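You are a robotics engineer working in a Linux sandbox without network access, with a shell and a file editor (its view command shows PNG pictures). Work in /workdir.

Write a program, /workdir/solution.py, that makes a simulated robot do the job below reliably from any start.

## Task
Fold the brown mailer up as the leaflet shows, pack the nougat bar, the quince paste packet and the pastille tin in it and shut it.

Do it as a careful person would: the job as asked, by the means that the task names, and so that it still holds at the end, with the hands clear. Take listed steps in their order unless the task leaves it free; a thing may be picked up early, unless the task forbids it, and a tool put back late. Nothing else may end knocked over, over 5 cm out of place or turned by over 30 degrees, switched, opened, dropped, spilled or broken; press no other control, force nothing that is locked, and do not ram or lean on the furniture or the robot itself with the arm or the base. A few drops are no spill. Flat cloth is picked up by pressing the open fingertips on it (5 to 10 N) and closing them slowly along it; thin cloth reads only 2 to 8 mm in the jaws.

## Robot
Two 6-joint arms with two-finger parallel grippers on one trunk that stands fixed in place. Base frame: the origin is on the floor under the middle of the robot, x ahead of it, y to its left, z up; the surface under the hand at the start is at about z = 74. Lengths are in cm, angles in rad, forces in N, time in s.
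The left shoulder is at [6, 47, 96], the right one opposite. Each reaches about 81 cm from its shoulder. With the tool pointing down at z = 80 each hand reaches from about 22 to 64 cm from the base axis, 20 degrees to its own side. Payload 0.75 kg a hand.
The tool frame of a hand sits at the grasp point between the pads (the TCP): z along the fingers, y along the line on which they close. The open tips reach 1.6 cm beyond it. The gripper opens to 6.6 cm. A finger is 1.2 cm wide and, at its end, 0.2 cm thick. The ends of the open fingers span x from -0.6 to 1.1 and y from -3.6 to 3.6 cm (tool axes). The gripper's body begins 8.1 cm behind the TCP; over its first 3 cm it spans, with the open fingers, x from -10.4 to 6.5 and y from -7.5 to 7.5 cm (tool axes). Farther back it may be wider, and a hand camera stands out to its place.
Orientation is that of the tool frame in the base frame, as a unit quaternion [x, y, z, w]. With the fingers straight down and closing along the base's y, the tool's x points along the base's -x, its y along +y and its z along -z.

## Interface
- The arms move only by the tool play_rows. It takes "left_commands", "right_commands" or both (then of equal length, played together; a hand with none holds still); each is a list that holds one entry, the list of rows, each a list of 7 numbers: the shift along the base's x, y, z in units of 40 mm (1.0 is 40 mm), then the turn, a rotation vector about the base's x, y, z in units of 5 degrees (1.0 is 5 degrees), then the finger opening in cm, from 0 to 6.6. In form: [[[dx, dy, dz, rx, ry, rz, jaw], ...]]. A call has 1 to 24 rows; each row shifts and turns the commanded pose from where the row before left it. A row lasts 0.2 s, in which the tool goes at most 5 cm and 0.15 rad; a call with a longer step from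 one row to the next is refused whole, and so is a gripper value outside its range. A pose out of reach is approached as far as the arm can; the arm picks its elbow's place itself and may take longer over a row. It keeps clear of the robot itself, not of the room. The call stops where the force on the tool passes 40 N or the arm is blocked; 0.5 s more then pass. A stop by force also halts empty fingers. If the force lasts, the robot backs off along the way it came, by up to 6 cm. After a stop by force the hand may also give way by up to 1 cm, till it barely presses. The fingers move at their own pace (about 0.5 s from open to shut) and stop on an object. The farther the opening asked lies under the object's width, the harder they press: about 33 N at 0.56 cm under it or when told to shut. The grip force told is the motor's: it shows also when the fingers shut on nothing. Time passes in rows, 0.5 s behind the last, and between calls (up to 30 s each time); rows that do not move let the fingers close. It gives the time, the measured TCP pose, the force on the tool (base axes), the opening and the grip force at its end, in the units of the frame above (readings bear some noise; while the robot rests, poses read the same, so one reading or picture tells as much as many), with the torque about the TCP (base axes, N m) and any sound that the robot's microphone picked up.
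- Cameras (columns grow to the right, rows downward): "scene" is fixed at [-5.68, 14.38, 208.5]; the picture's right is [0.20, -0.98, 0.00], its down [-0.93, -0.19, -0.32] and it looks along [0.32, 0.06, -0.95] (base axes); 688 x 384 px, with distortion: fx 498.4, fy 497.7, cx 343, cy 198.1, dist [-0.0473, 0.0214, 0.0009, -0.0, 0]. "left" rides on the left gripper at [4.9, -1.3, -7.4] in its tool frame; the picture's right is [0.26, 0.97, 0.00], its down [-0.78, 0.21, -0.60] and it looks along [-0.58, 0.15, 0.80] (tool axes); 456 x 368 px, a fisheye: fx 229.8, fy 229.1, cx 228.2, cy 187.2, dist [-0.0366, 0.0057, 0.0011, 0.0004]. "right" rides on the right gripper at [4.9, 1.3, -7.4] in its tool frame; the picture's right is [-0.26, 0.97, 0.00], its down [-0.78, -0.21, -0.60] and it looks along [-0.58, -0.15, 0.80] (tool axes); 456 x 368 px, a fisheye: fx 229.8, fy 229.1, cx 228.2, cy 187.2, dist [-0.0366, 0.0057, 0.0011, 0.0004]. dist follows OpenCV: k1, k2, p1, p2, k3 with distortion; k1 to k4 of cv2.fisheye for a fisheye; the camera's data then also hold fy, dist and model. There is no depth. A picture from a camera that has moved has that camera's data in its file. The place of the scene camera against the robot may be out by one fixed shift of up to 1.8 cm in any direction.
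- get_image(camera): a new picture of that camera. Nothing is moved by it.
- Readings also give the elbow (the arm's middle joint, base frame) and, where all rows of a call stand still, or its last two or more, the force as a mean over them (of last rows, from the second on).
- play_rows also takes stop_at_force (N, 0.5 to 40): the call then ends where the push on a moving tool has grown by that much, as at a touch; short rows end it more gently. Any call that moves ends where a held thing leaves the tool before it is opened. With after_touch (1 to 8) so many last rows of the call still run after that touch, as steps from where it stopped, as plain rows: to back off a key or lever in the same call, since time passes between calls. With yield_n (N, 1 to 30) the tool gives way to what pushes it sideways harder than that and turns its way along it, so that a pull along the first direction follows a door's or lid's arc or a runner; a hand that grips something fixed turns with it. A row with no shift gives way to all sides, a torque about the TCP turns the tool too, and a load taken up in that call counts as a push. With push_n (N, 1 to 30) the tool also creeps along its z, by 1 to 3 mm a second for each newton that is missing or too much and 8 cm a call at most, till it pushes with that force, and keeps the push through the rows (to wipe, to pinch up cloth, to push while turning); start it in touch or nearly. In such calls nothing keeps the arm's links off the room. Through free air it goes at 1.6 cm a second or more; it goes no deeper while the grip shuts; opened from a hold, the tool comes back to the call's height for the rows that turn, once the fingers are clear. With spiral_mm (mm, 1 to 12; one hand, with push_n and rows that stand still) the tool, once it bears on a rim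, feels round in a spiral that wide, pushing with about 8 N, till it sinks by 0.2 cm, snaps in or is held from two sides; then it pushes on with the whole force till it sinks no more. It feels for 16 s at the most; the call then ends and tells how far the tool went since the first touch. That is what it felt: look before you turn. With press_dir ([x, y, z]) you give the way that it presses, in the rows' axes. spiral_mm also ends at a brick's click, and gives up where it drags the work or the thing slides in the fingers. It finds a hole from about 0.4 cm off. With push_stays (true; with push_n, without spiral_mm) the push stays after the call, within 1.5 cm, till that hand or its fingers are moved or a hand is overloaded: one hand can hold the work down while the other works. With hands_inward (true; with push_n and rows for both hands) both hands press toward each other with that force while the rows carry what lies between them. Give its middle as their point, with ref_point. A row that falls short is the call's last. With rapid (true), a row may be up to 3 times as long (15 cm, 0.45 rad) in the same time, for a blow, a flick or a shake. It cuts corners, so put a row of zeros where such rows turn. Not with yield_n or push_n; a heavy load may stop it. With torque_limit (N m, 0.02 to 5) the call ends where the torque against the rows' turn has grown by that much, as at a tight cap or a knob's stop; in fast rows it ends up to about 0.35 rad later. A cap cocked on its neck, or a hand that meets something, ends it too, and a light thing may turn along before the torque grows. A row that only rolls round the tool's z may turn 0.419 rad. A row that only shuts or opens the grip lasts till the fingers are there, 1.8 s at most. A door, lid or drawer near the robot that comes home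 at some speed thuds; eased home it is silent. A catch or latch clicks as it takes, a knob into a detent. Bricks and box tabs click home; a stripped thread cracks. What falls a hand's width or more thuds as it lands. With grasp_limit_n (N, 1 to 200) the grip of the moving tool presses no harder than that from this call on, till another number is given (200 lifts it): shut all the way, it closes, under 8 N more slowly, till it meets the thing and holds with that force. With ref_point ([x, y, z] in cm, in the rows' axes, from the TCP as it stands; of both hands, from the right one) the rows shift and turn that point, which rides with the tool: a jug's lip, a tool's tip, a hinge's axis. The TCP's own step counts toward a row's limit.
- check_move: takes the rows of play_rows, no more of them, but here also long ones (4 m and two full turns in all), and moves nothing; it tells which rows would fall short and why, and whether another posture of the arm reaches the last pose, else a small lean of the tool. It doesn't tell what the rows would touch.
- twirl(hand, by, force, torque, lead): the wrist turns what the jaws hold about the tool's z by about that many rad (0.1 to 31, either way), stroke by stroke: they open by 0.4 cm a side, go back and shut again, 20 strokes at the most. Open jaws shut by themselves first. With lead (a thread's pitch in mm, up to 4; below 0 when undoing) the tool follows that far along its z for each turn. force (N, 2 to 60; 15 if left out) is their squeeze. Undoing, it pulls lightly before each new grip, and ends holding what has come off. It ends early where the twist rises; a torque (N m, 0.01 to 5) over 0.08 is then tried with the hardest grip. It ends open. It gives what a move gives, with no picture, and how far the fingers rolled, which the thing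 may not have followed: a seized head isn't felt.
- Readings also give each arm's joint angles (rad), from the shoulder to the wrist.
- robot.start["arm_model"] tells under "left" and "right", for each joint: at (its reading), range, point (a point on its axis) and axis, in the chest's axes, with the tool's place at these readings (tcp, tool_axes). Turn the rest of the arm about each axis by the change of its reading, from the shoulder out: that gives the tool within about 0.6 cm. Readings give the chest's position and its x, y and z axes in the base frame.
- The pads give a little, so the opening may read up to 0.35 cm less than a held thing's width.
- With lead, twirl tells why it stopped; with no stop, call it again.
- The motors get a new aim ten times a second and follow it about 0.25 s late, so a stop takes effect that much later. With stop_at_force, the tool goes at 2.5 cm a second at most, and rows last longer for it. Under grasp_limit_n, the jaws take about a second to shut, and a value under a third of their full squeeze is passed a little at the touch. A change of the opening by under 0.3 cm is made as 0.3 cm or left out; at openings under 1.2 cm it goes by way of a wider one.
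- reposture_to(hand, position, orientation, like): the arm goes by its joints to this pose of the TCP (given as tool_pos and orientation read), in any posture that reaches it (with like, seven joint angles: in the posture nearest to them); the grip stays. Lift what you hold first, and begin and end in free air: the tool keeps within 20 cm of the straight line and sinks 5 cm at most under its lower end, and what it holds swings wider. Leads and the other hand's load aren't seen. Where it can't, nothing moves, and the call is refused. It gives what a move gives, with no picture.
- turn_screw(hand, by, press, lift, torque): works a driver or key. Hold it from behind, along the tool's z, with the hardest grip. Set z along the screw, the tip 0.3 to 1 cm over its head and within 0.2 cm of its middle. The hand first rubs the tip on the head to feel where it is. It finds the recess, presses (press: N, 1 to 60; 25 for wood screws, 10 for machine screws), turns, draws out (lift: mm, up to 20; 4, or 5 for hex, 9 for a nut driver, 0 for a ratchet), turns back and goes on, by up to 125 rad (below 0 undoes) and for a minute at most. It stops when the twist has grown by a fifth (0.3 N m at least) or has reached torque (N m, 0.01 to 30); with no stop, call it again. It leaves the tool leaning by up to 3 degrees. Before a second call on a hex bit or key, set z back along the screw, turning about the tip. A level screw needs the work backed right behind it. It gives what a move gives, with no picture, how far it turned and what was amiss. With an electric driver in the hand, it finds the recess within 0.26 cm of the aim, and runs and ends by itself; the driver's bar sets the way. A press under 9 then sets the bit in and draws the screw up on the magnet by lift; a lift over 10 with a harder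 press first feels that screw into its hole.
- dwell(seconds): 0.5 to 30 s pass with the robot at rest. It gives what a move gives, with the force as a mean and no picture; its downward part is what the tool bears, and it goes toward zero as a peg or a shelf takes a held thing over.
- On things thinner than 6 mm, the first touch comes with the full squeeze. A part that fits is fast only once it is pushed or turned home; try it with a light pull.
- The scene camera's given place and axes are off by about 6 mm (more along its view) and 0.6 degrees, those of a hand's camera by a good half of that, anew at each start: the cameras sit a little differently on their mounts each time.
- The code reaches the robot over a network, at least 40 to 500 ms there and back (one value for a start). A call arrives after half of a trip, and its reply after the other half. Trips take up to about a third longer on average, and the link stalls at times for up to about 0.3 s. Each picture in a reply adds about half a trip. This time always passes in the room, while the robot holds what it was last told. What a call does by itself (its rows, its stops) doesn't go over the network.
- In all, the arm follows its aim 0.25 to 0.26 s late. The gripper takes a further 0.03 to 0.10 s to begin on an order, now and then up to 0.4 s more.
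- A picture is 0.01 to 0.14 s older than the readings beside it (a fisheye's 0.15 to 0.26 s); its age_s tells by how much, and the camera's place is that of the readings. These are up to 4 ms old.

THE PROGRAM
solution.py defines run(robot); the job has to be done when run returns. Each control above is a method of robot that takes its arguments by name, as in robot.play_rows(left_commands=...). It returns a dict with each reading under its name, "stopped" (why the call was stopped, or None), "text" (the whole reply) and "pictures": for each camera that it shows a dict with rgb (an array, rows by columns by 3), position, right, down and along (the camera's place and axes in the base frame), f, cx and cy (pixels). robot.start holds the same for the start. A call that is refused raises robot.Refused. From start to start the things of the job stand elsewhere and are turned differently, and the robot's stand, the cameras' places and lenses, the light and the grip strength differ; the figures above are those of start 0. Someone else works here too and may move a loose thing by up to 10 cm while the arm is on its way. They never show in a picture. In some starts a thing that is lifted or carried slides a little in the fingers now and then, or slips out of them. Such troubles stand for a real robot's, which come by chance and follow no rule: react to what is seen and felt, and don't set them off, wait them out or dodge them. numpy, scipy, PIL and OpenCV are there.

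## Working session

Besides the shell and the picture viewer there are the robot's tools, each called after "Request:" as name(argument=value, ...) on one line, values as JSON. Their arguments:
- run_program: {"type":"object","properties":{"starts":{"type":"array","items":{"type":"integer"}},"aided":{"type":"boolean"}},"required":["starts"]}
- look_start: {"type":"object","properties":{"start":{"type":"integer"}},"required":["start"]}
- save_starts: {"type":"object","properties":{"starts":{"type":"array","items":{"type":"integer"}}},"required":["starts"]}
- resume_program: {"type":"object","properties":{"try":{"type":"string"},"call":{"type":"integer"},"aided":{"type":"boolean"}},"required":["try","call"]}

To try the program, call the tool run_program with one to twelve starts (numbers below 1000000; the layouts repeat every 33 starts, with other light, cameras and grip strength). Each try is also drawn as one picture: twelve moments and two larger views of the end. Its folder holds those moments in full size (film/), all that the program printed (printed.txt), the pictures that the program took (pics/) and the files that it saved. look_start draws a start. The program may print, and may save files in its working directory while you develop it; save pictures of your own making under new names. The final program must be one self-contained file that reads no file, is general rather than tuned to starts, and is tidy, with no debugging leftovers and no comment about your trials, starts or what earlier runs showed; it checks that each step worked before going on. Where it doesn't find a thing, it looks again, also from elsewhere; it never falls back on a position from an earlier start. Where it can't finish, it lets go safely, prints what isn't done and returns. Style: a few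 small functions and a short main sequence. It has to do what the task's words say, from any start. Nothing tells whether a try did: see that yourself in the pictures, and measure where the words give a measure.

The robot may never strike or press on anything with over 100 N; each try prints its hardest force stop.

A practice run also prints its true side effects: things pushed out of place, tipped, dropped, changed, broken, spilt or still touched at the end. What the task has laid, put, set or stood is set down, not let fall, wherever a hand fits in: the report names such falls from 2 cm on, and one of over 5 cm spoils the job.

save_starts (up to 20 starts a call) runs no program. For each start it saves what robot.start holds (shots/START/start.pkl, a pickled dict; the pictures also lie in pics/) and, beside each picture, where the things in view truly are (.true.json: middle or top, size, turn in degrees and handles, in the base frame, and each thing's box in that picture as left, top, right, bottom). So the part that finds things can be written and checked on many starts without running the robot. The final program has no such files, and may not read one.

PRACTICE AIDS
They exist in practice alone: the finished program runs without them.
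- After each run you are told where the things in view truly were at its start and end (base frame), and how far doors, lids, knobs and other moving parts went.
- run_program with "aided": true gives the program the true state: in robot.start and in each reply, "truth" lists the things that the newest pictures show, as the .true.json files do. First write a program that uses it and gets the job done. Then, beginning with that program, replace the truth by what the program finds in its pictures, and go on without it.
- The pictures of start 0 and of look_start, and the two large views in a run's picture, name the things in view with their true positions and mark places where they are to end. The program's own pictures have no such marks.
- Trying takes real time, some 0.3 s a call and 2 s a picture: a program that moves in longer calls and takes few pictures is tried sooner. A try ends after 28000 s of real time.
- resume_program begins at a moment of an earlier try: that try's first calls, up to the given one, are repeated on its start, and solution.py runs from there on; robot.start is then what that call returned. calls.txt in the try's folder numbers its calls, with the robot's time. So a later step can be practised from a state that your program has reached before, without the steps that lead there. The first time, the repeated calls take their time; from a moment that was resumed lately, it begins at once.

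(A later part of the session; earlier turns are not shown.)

View /workdir/tmp/a.png

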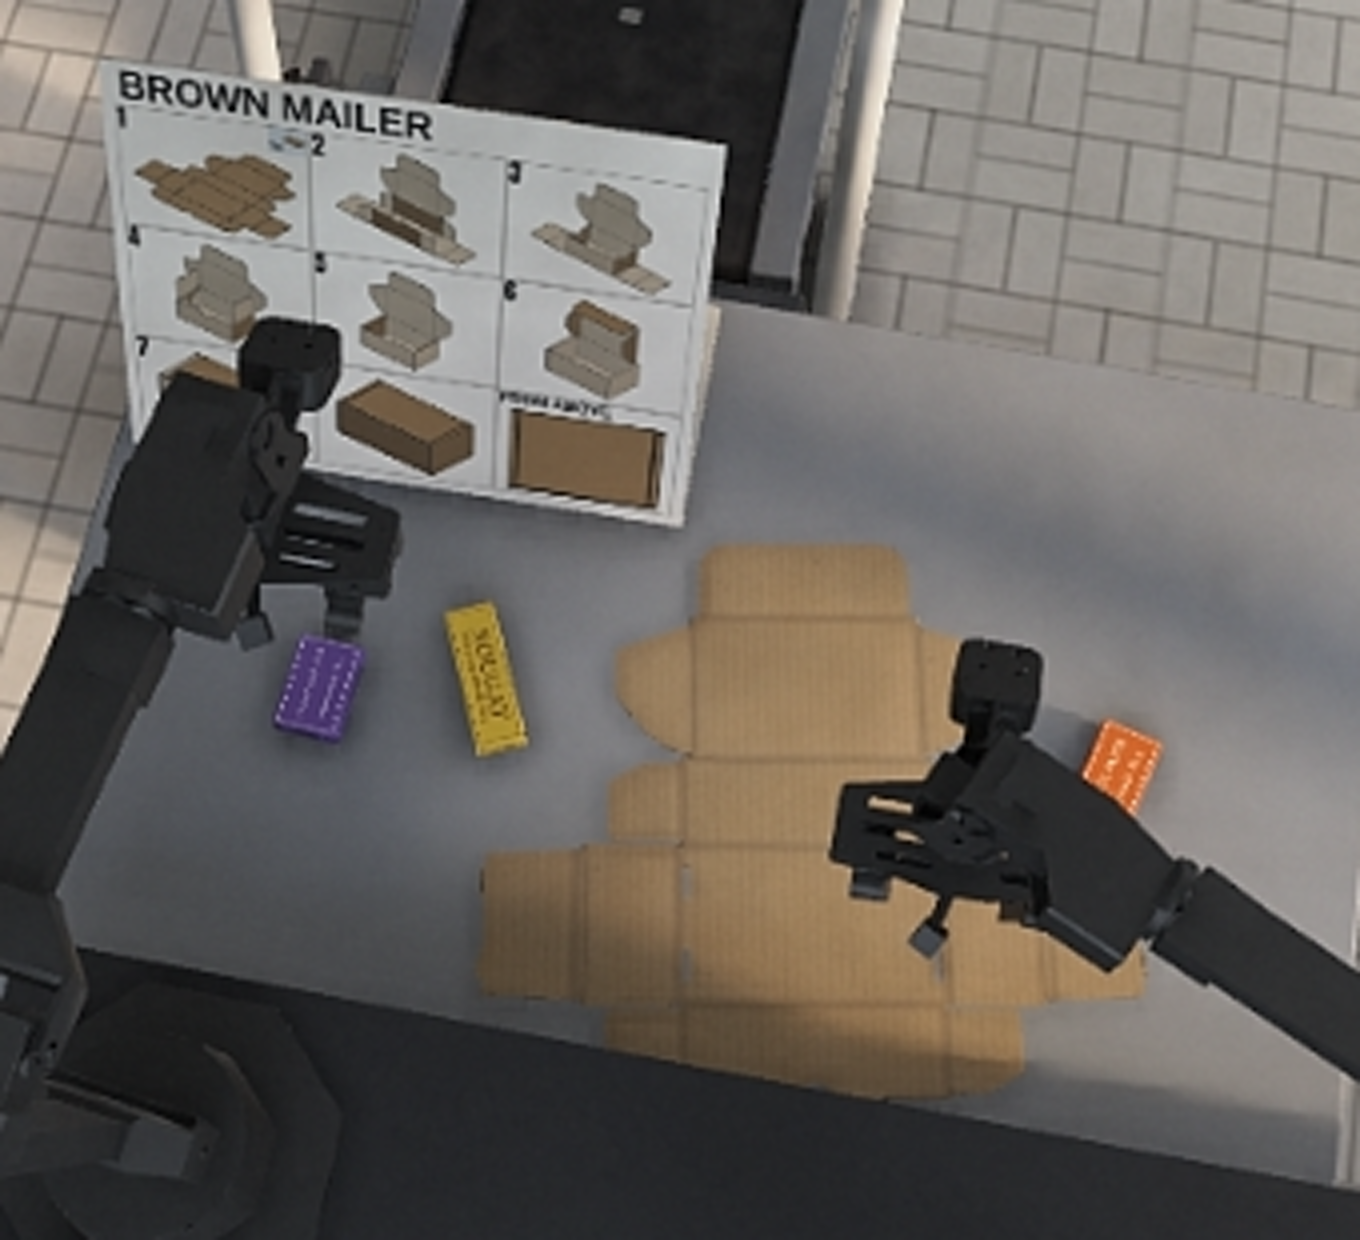

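View /workdir/tmp/b.png

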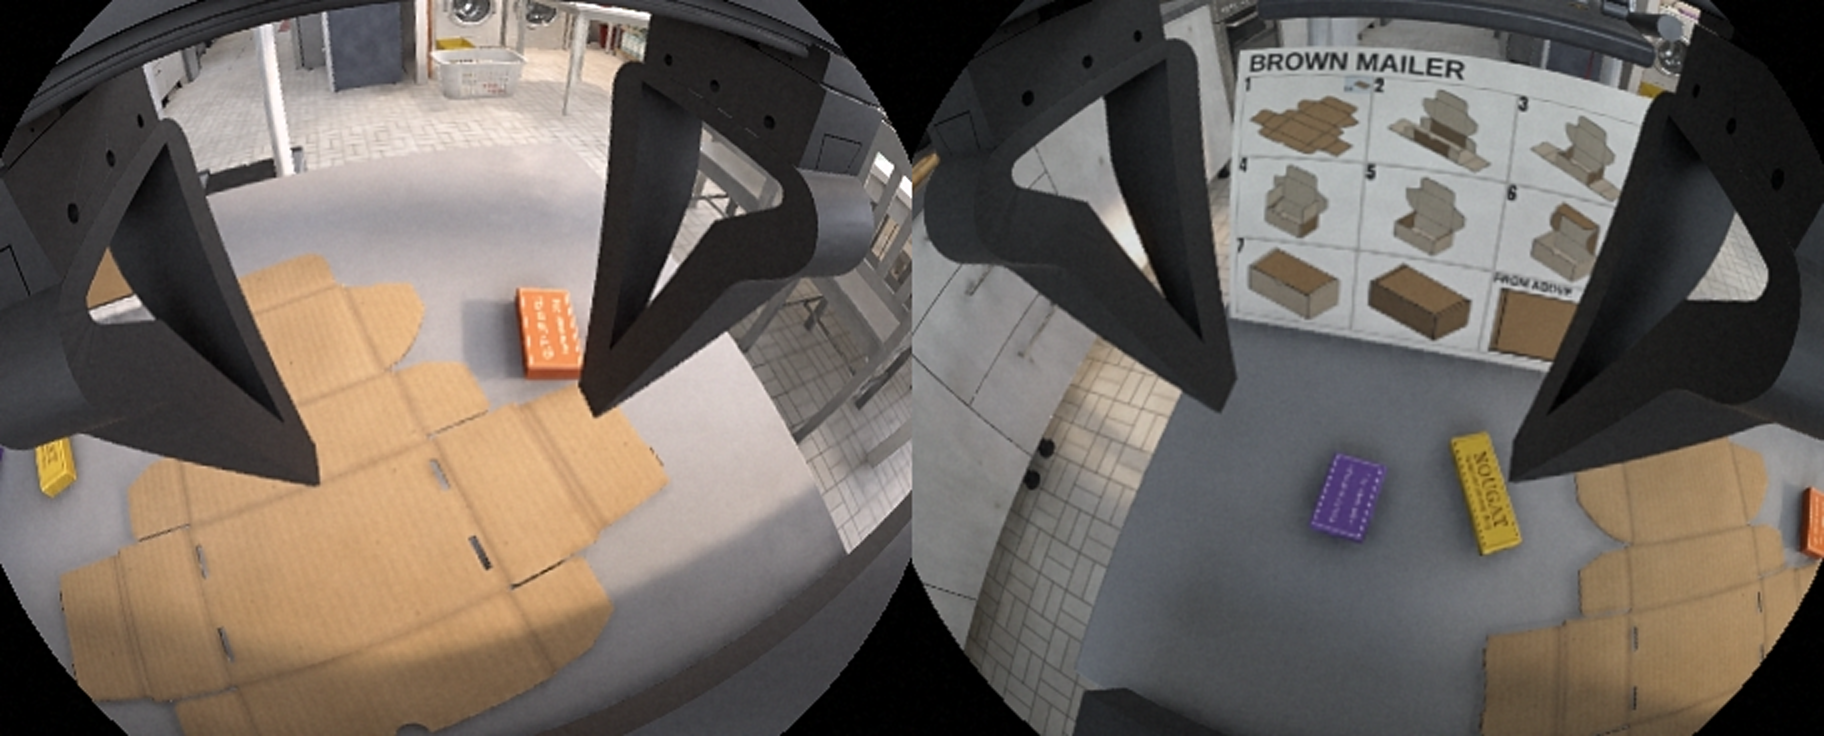

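View /workdir/tmp/m0.png

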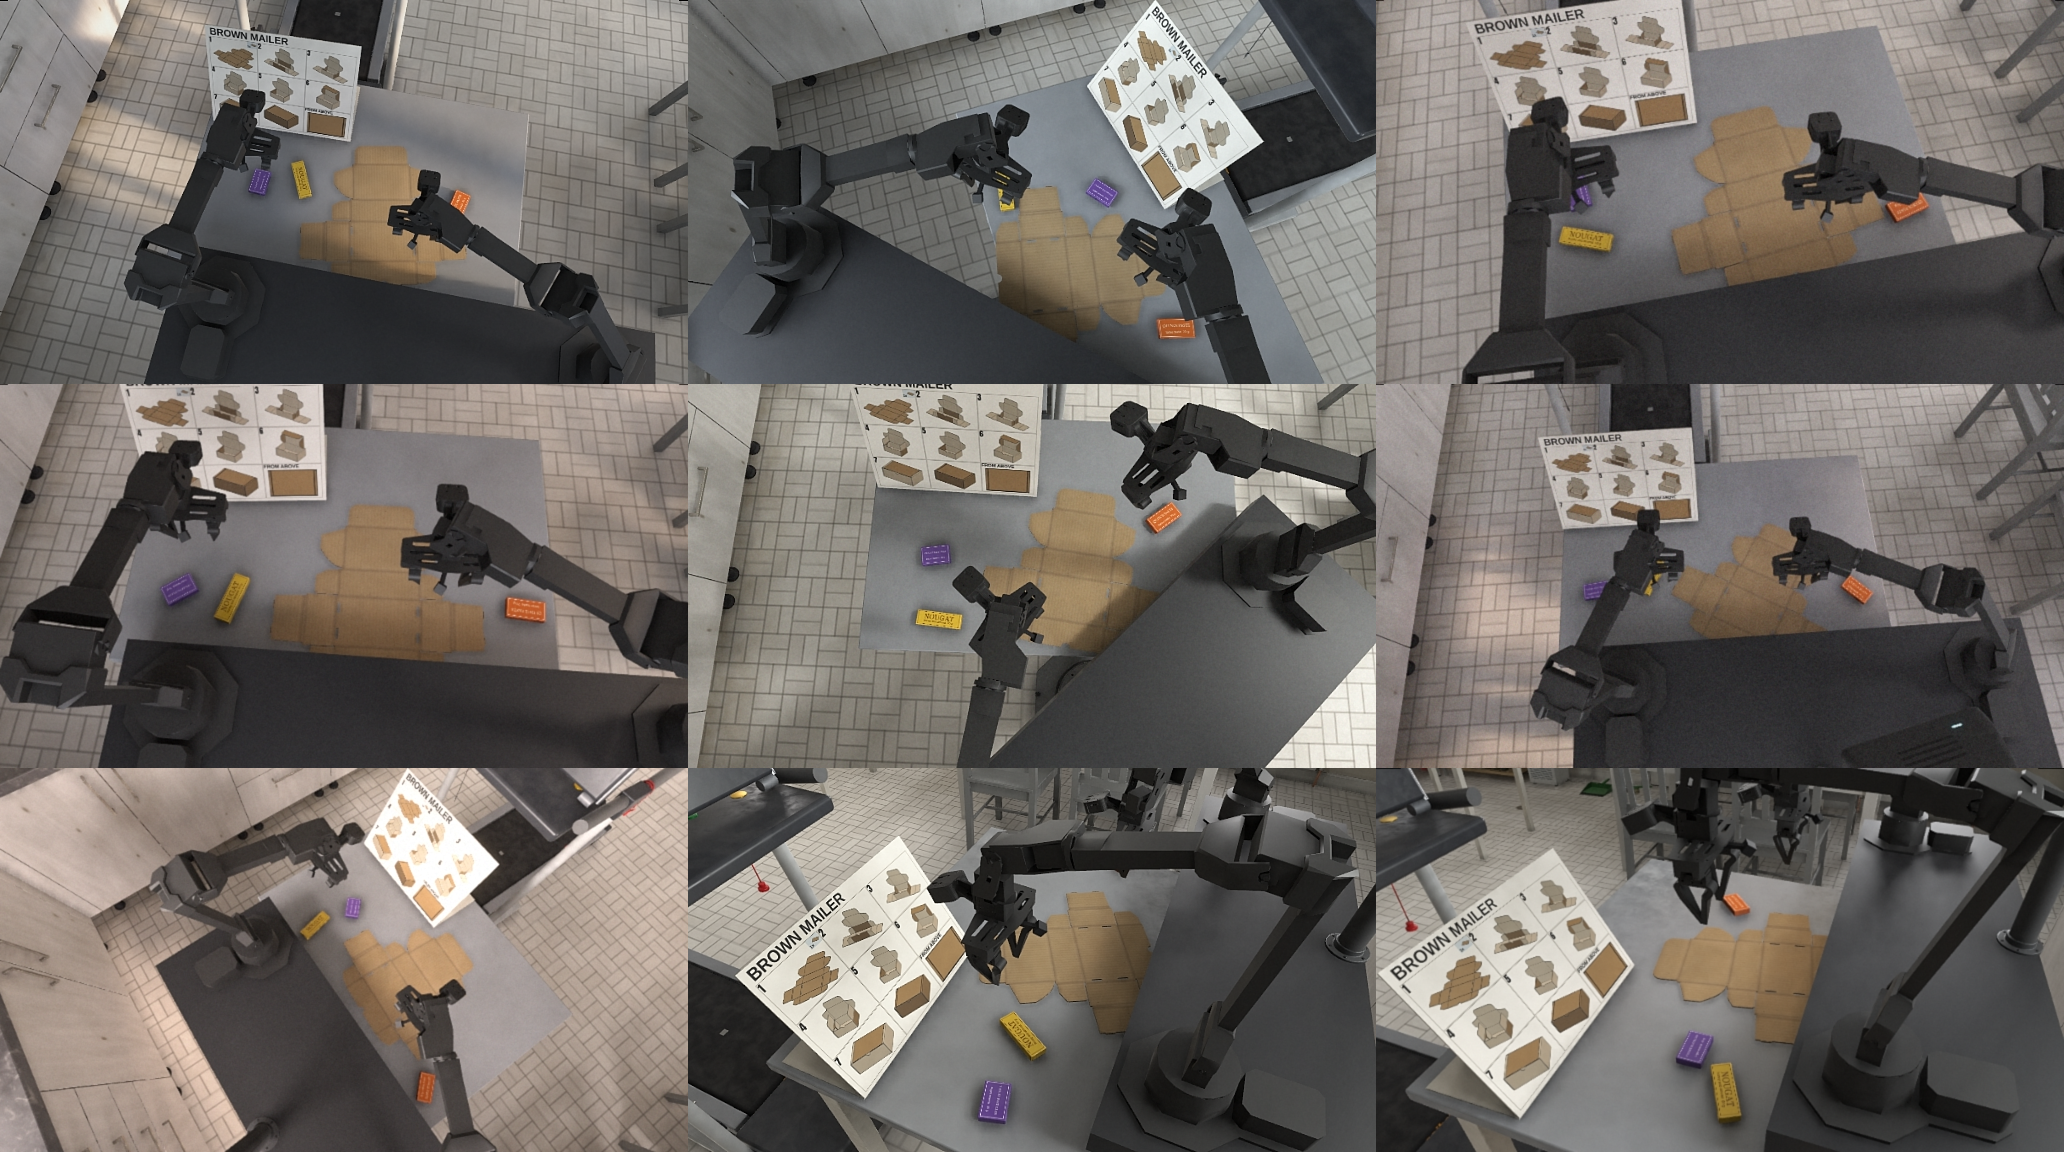

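View /workdir/tmp/m1.png

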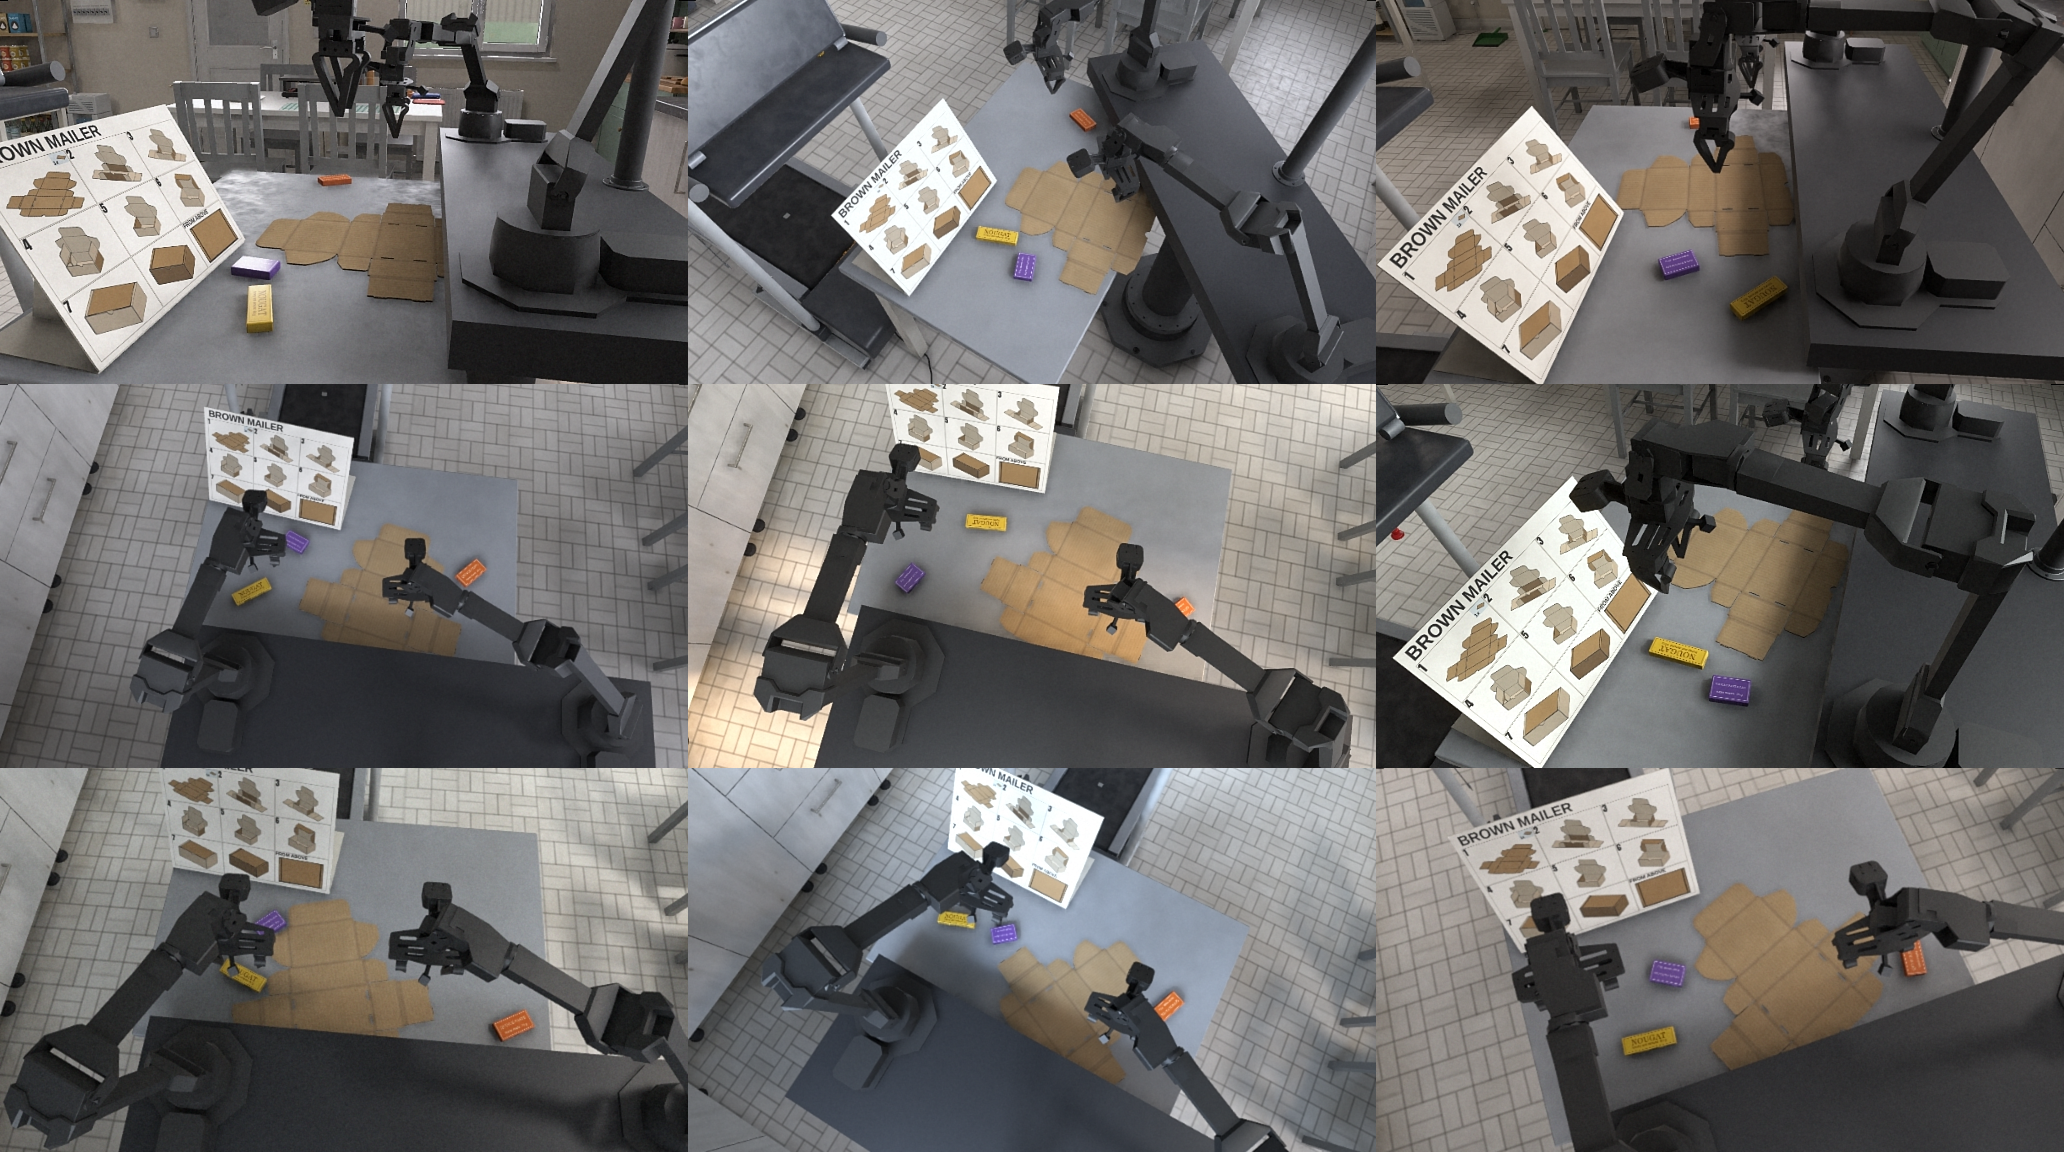

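View /workdir/tmp/m2.png

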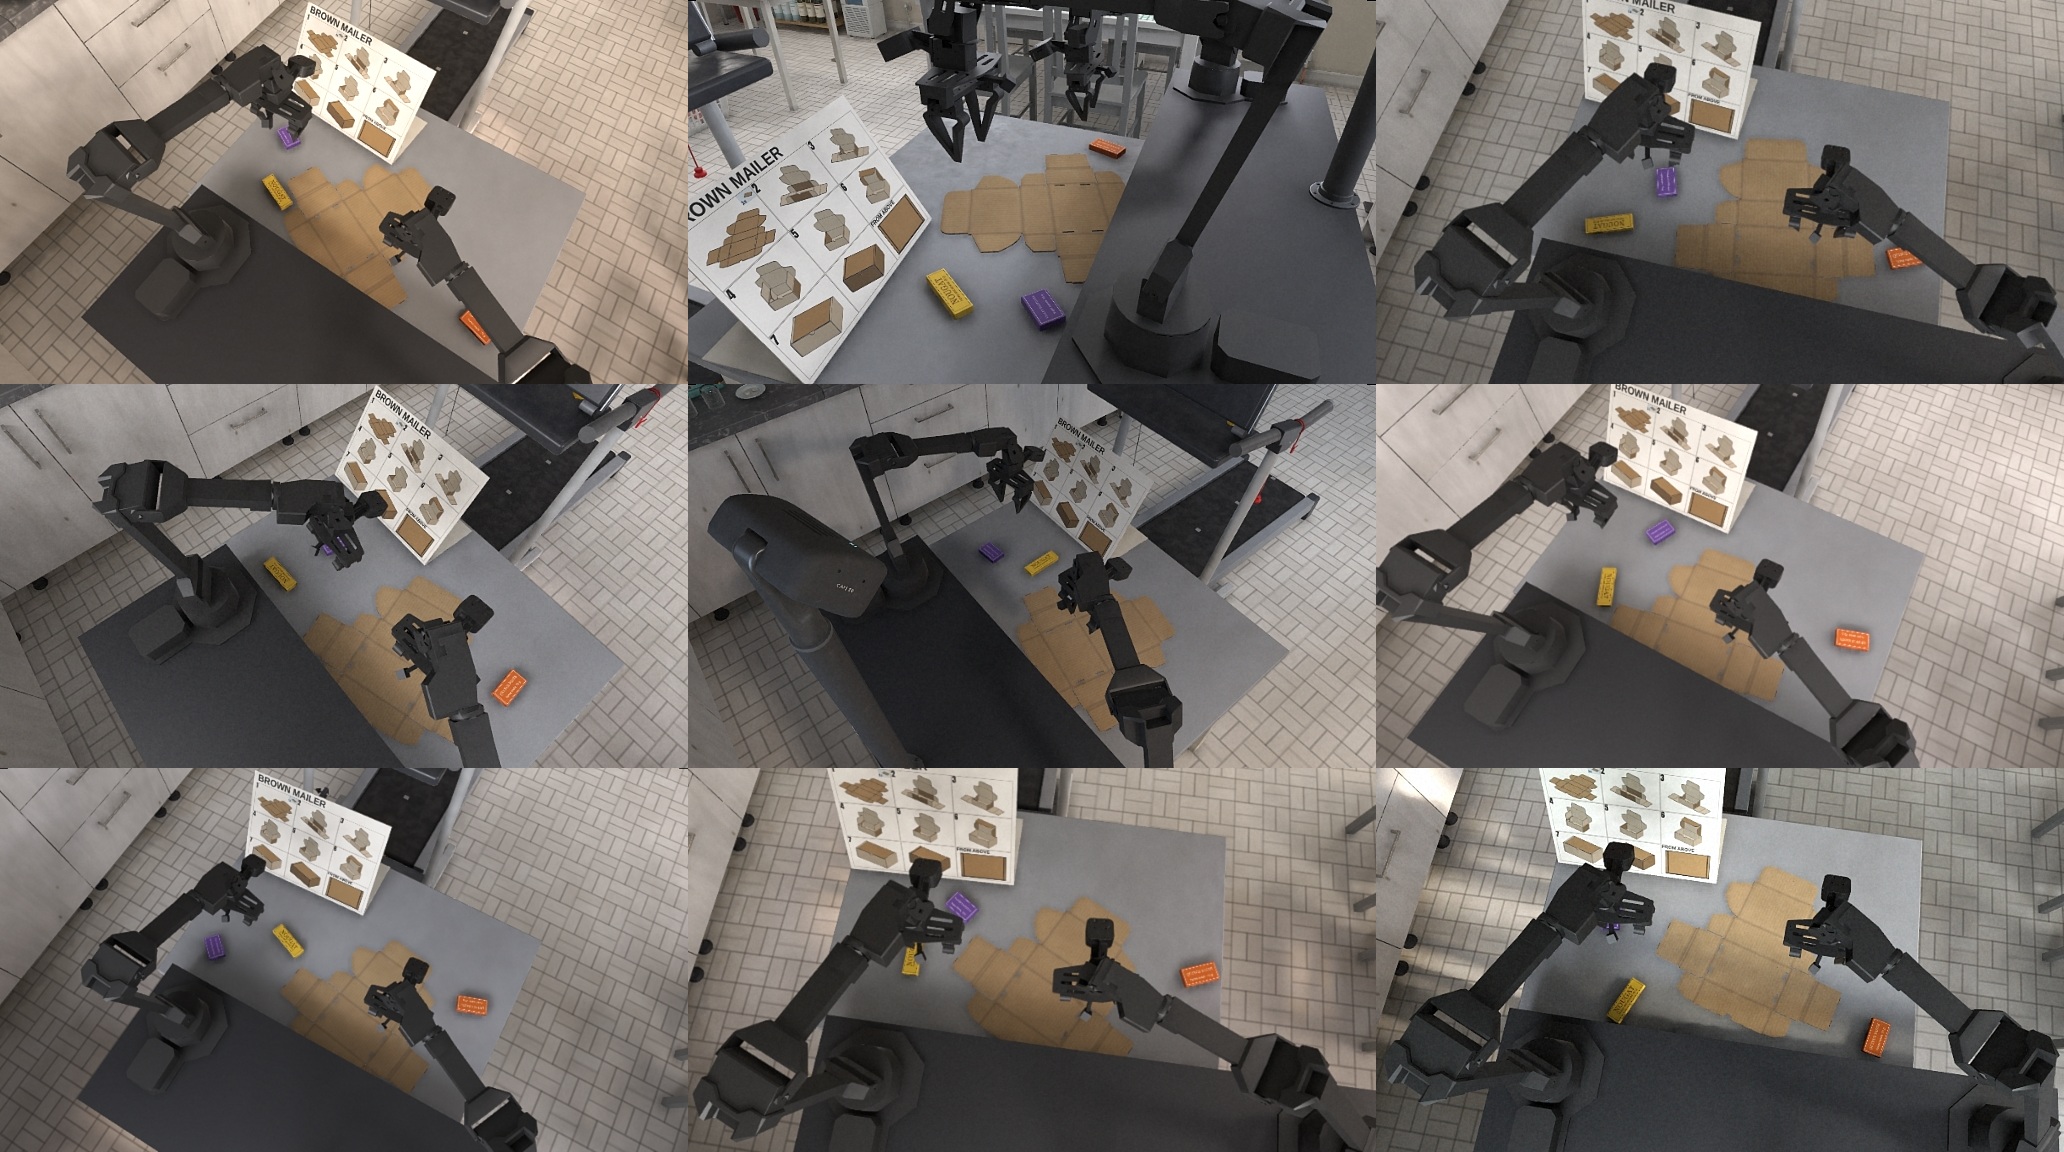

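```bash
cd /workdir && python3 -c "import mujoco; print(mujoco.__version__)"; python3 -m pip list 2>/dev/null; ls $(python3 -c "import numpy,os;print(os.path.dirname(os.path.dirname(numpy.__file__)))"); which gcc g++ cc; python3 - <<'E'
import json,pickle,numpy as np
for i in range(33):
    T={}
    for c in ['scene','left','right']:
        for t in json.load(open(f'shots/{i}/pics/000_{c}.true.json'))['things']: T[t['name']]=t
    s=pickle.load(open(f'shots/{i}/start.pkl','rb'))
    f=lambda n:(T[n]['centre'],T[n]['yaw']) if n in T else None
    print(i,f('brown mailer'),T['brown mailer']['size'],f('nougat bar'),f('quince paste packet'),f('pastille tin'),s['chest position'],s['arm_model']['left']['point'][1],s['arm_model']['right']['point'][1])
E
```

```text
3.10.0
OpenGL
PIL
__pycache__
absl
absl_py-2.2.2.dist-info
etils
etils-1.12.0.dist-info
fsspec
fsspec-2024.12.0.dist-info
glfw
glfw-2.10.0.dist-info
importlib_resources
importlib_resources-6.4.4.dist-info
mujoco
mujoco-3.10.0.dist-info
mujoco.libs
numpy
numpy-2.3.5.dist-info
numpy.libs
pillow-12.3.0.dist-info
pillow.libs
pyopengl-3.1.10.dist-info
scipy
scipy-1.16.1.dist-info
scipy.libs
typing_extensions-4.15.0.dist-info
typing_extensions.py
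zipp
zipp-3.21.0.dist-info
0 ([30.6, 9.8, 74.1], -79.0) [18.6, 11.3, 0.3] ([44.0, 35.9, 74.8], -155.0) ([44.6, -9.4, 74.8], -15.0) ([41.0, 47.5, 74.8], -3.0) [-0.01, -0.0, 96.01] [6.0, 47.0, 0.0] [6.0, -47.0, 0.0]
1 ([29.4, -6.3, 74.1], -148.0) [18.6, 11.3, 0.3] ([44.1, 13.2, 74.8], -145.0) ([31.8, -39.4, 74.8], -62.0) ([55.1, -9.8, 74.8], -98.0) [-0.02, 0.0, 96.01] [6.0, 47.0, 0.0] [6.0, -47.0, 0.0]
2 ([30.7, 9.2, 74.1], -84.0) [18.6, 11.3, 0.3] ([34.6, 50.5, 74.8], -110.0) ([29.5, -19.5, 74.8], 104.0) ([45.3, 51.6, 74.8], 9.0) [0.02, -0.0, 95.99] [6.0, 47.0, 0.0] [6.0, -47.0, 0.0]
3 ([27.5, 10.9, 74.1], -89.0) [18.6, 11.3, 0.3] ([30.6, 43.1, 74.8], -17.0) ([32.4, -21.1, 74.8], 86.0) ([31.7, 55.2, 74.8], 125.0) [-0.0, 0.0, 96.0] [6.0, 47.0, 0.0] [6.0, -47.0, 0.0]
4 ([31.5, -9.8, 74.1], -142.0) [18.6, 11.3, 0.3] ([50.2, 17.8, 74.8], -140.0) ([30.5, -42.0, 74.8], -97.0) ([63.2, 7.7, 74.8], -126.0) [0.02, 0.01, 96.0] [6.0, 47.0, 0.0] [6.0, -47.0, 0.0]
5 ([27.2, 13.0, 74.1], -120.0) [18.6, 11.3, 0.3] ([39.8, 40.5, 74.8], -30.0) ([31.6, -19.3, 74.8], -135.0) ([36.6, 57.2, 74.8], -84.0) [-0.02, -0.02, 96.01] [6.0, 47.0, 0.0] [6.0, -47.0, 0.0]
6 ([34.0, 12.4, 74.1], -94.0) [18.6, 11.3, 0.3] ([26.1, 46.5, 74.8], 12.0) ([24.4, -17.4, 74.8], -137.0) ([40.6, 44.3, 74.8], 46.0) [-0.0, -0.01, 95.99] [6.0, 47.0, 0.0] [6.0, -47.0, 0.0]
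7 ([29.0, 13.3, 74.1], -61.0) [18.6, 11.3, 0.3] ([36.5, 42.9, 74.8], -31.0) ([35.9, -23.2, 74.8], 156.0) ([35.1, 57.7, 74.8], 106.0) [-0.01, -0.0, 95.98] [6.0, 47.0, 0.0] [6.0, -47.0, 0.0]
8 ([25.5, 13.0, 74.1], -78.0) [18.6, 11.3, 0.3] ([27.1, 49.9, 74.8], 117.0) ([44.4, -8.5, 74.8], 132.0) ([35.3, 42.8, 74.8], -88.0) [-0.01, 0.01, 96.01] [6.0, 47.0, 0.0] [6.0, -47.0, 0.0]
9 ([24.7, 17.3, 74.1], -89.0) [18.6, 11.3, 0.3] ([44.5, 47.6, 74.8], 109.0) ([46.2, -20.4, 74.8], -150.0) ([49.4, 35.3, 74.8], 175.0) [0.01, 0.01, 96.01] [6.0, 47.0, 0.0] [6.0, -47.0, 0.0]
10 ([30.1, -4.1, 74.1], -130.0) [18.6, 11.3, 0.3] ([61.1, -6.2, 74.8], 155.0) ([25.0, -41.6, 74.8], 110.0) ([56.1, 4.8, 74.8], 66.0) [0.02, -0.01, 96.02] [6.0, 47.0, 0.0] [6.0, -47.0, 0.0]
11 ([30.4, 11.7, 74.1], -84.0) [18.6, 11.3, 0.3] ([25.1, 45.6, 74.8], 41.0) ([42.0, -17.4, 74.8], -169.0) ([41.0, 38.5, 74.8], 26.0) [0.01, -0.02, 95.99] [6.0, 47.0, 0.0] [6.0, -47.0, 0.0]
12 ([28.5, 10.8, 74.1], -101.0) [18.6, 11.3, 0.3] ([31.1, 48.4, 74.8], -54.0) ([45.0, -14.2, 74.8], -43.0) ([48.0, 38.3, 74.8], -113.0) [0.0, -0.01, 96.0] [6.0, 47.0, 0.0] [6.0, -47.0, 0.0]
13 ([28.9, 10.9, 74.1], -103.0) [18.6, 11.3, 0.3] ([47.5, 36.9, 74.8], 97.0) ([34.2, -18.3, 74.8], 140.0) ([27.9, 53.3, 74.8], 154.0) [0.01, -0.02, 95.98] [6.0, 47.0, 0.0] [6.0, -47.0, 0.0]
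14 ([31.2, 9.8, 74.1], -99.0) [18.6, 11.3, 0.3] ([45.6, 36.7, 74.8], 0.0) ([34.3, -18.4, 74.8], -174.0) ([33.8, 41.4, 74.8], -171.0) [0.02, -0.01, 96.01] [6.0, 47.0, 0.0] [6.0, -47.0, 0.0]
15 ([24.4, 22.3, 74.1], -77.0) [18.6, 11.3, 0.3] ([31.3, 44.1, 74.8], -113.0) ([24.7, -19.1, 74.8], -62.0) ([45.0, 39.9, 74.8], -48.0) [0.0, 0.01, 96.01] [6.0, 47.0, 0.0] [6.0, -47.0, 0.0]
16 ([26.8, 9.8, 74.1], -114.0) [18.6, 11.3, 0.3] ([38.2, 50.1, 74.8], -70.0) ([44.3, -15.2, 74.8], 159.0) ([40.8, 35.6, 74.8], 130.0) [-0.0, 0.01, 95.99] [6.0, 47.0, 0.0] [6.0, -47.0, 0.0]
17 ([28.7, 8.9, 74.1], -67.0) [18.6, 11.3, 0.3] ([29.4, 43.5, 74.8], -95.0) ([28.5, -16.6, 74.8], -12.0) ([42.1, 35.5, 74.8], 60.0) [0.0, 0.01, 95.99] [6.0, 47.0, 0.0] [6.0, -47.0, 0.0]
18 ([29.3, 23.0, 74.1], -113.0) [18.6, 11.3, 0.3] ([29.7, 46.0, 74.8], -111.0) ([28.3, -17.8, 74.8], -105.0) ([46.3, 54.6, 74.8], -117.0) [-0.01, -0.0, 95.99] [6.0, 47.0, 0.0] [6.0, -47.0, 0.0]
19 ([27.8, 8.9, 74.1], -65.0) [18.6, 11.3, 0.3] ([40.7, 42.3, 74.8], -34.0) ([28.0, -18.0, 74.8], 163.0) ([24.4, 39.8, 74.8], -42.0) [0.02, -0.01, 96.01] [6.0, 47.0, 0.0] [6.0, -47.0, 0.0]
20 ([28.6, 10.5, 74.1], -80.0) [18.6, 11.3, 0.3] ([26.1, 49.7, 74.8], 110.0) ([33.5, -19.3, 74.8], -68.0) ([39.5, 39.3, 74.8], -161.0) [0.01, -0.01, 95.99] [6.0, 47.0, 0.0] [6.0, -47.0, 0.0]
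21 ([29.7, 8.6, 74.1], -73.0) [18.6, 11.3, 0.3] ([25.4, 48.2, 74.8], 92.0) ([50.8, -12.9, 74.8], 6.0) ([43.3, 46.4, 74.8], 168.0) [-0.01, -0.01, 95.99] [6.0, 47.0, 0.0] [6.0, -47.0, 0.0]
22 ([32.0, 4.1, 74.1], -103.0) [18.6, 11.3, 0.3] ([44.6, 33.7, 74.8], 1.0) ([36.6, -23.2, 74.8], 104.0) ([35.0, 47.1, 74.8], -84.0) [-0.01, -0.01, 96.0] [6.0, 47.0, 0.0] [6.0, -47.0, 0.0]
23 ([23.6, 16.8, 74.1], -83.0) [18.6, 11.3, 0.3] ([28.0, 45.5, 74.8], -154.0) ([44.8, -18.0, 74.8], 108.0) ([49.4, 41.5, 74.8], -25.0) [0.01, -0.01, 96.0] [6.0, 47.0, 0.0] [6.0, -47.0, 0.0]
24 ([27.8, 9.2, 74.1], -100.0) [18.6, 11.3, 0.3] ([41.4, 38.5, 74.8], -112.0) ([49.8, -17.3, 74.8], 109.0) ([29.1, 56.6, 74.8], 47.0) [-0.0, -0.01, 95.99] [6.0, 47.0, 0.0] [6.0, -47.0, 0.0]
25 ([28.0, 14.6, 74.1], -117.0) [18.6, 11.3, 0.3] ([36.3, 46.7, 74.8], 1.0) ([40.2, -22.1, 74.8], -68.0) ([49.4, 37.3, 74.8], -124.0) [0.01, 0.0, 96.01] [6.0, 47.0, 0.0] [6.0, -47.0, 0.0]
26 ([35.4, 8.8, 74.1], -106.0) [18.6, 11.3, 0.3] ([24.3, 36.8, 74.8], -24.0) ([24.2, -23.4, 74.8], -14.0) ([45.0, 44.9, 74.8], -174.0) [-0.02, 0.02, 95.99] [6.0, 47.0, 0.0] [6.0, -47.0, 0.0]
27 ([32.0, 11.8, 74.1], -77.0) [18.6, 11.3, 0.3] ([31.1, 56.3, 74.8], 132.0) ([35.5, -21.5, 74.8], -59.0) ([42.4, 39.4, 74.8], -84.0) [-0.01, 0.02, 95.99] [6.0, 47.0, 0.0] [6.0, -47.0, 0.0]
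28 ([31.4, 22.6, 74.1], -124.0) [18.6, 11.3, 0.3] ([33.3, 56.6, 74.8], 174.0) ([27.1, -19.7, 74.8], 41.0) ([49.2, 41.9, 74.8], -23.0) [0.0, 0.01, 96.01] [6.0, 47.0, 0.0] [6.0, -47.0, 0.0]
29 ([26.0, 20.1, 74.1], -93.0) [18.6, 11.3, 0.3] ([34.6, 47.3, 74.8], 14.0) ([33.5, -14.2, 74.8], 14.0) ([41.6, 39.1, 74.8], -162.0) [0.01, -0.0, 96.0] [6.0, 47.0, 0.0] [6.0, -47.0, 0.0]
30 ([31.2, -11.0, 74.1], -159.0) [18.6, 11.3, 0.3] ([62.9, 7.6, 74.8], 20.0) ([24.8, -42.6, 74.8], -121.0) ([58.4, -13.0, 74.8], 37.0) [0.01, 0.01, 96.01] [6.0, 47.0, 0.0] [6.0, -47.0, 0.0]
31 ([26.1, 13.1, 74.1], -96.0) [18.6, 11.3, 0.3] ([27.1, 51.9, 74.8], -143.0) ([48.2, -11.4, 74.8], -113.0) ([41.4, 35.3, 74.8], -69.0) [-0.0, -0.0, 96.01] [6.0, 47.0, 0.0] [6.0, -47.0, 0.0]
32 ([30.3, 16.0, 74.1], -88.0) [18.6, 11.3, 0.3] ([40.1, 52.9, 74.8], 121.0) ([39.1, -16.5, 74.8], -90.0) ([45.9, 36.6, 74.8], 72.0) [0.01, 0.0, 96.0] [6.0, 47.0, 0.0] [6.0, -47.0, 0.0]which: no gcc in (/usr/local/sbin:/usr/local/bin:/usr/sbin:/usr/bin:/sbin:/bin)
which: no g++ in (/usr/local/sbin:/usr/local/bin:/usr/sbin:/usr/bin:/sbin:/bin)
which: no cc in (/usr/local/sbin:/usr/local/bin:/usr/sbin:/usr/bin:/sbin:/bin)
```

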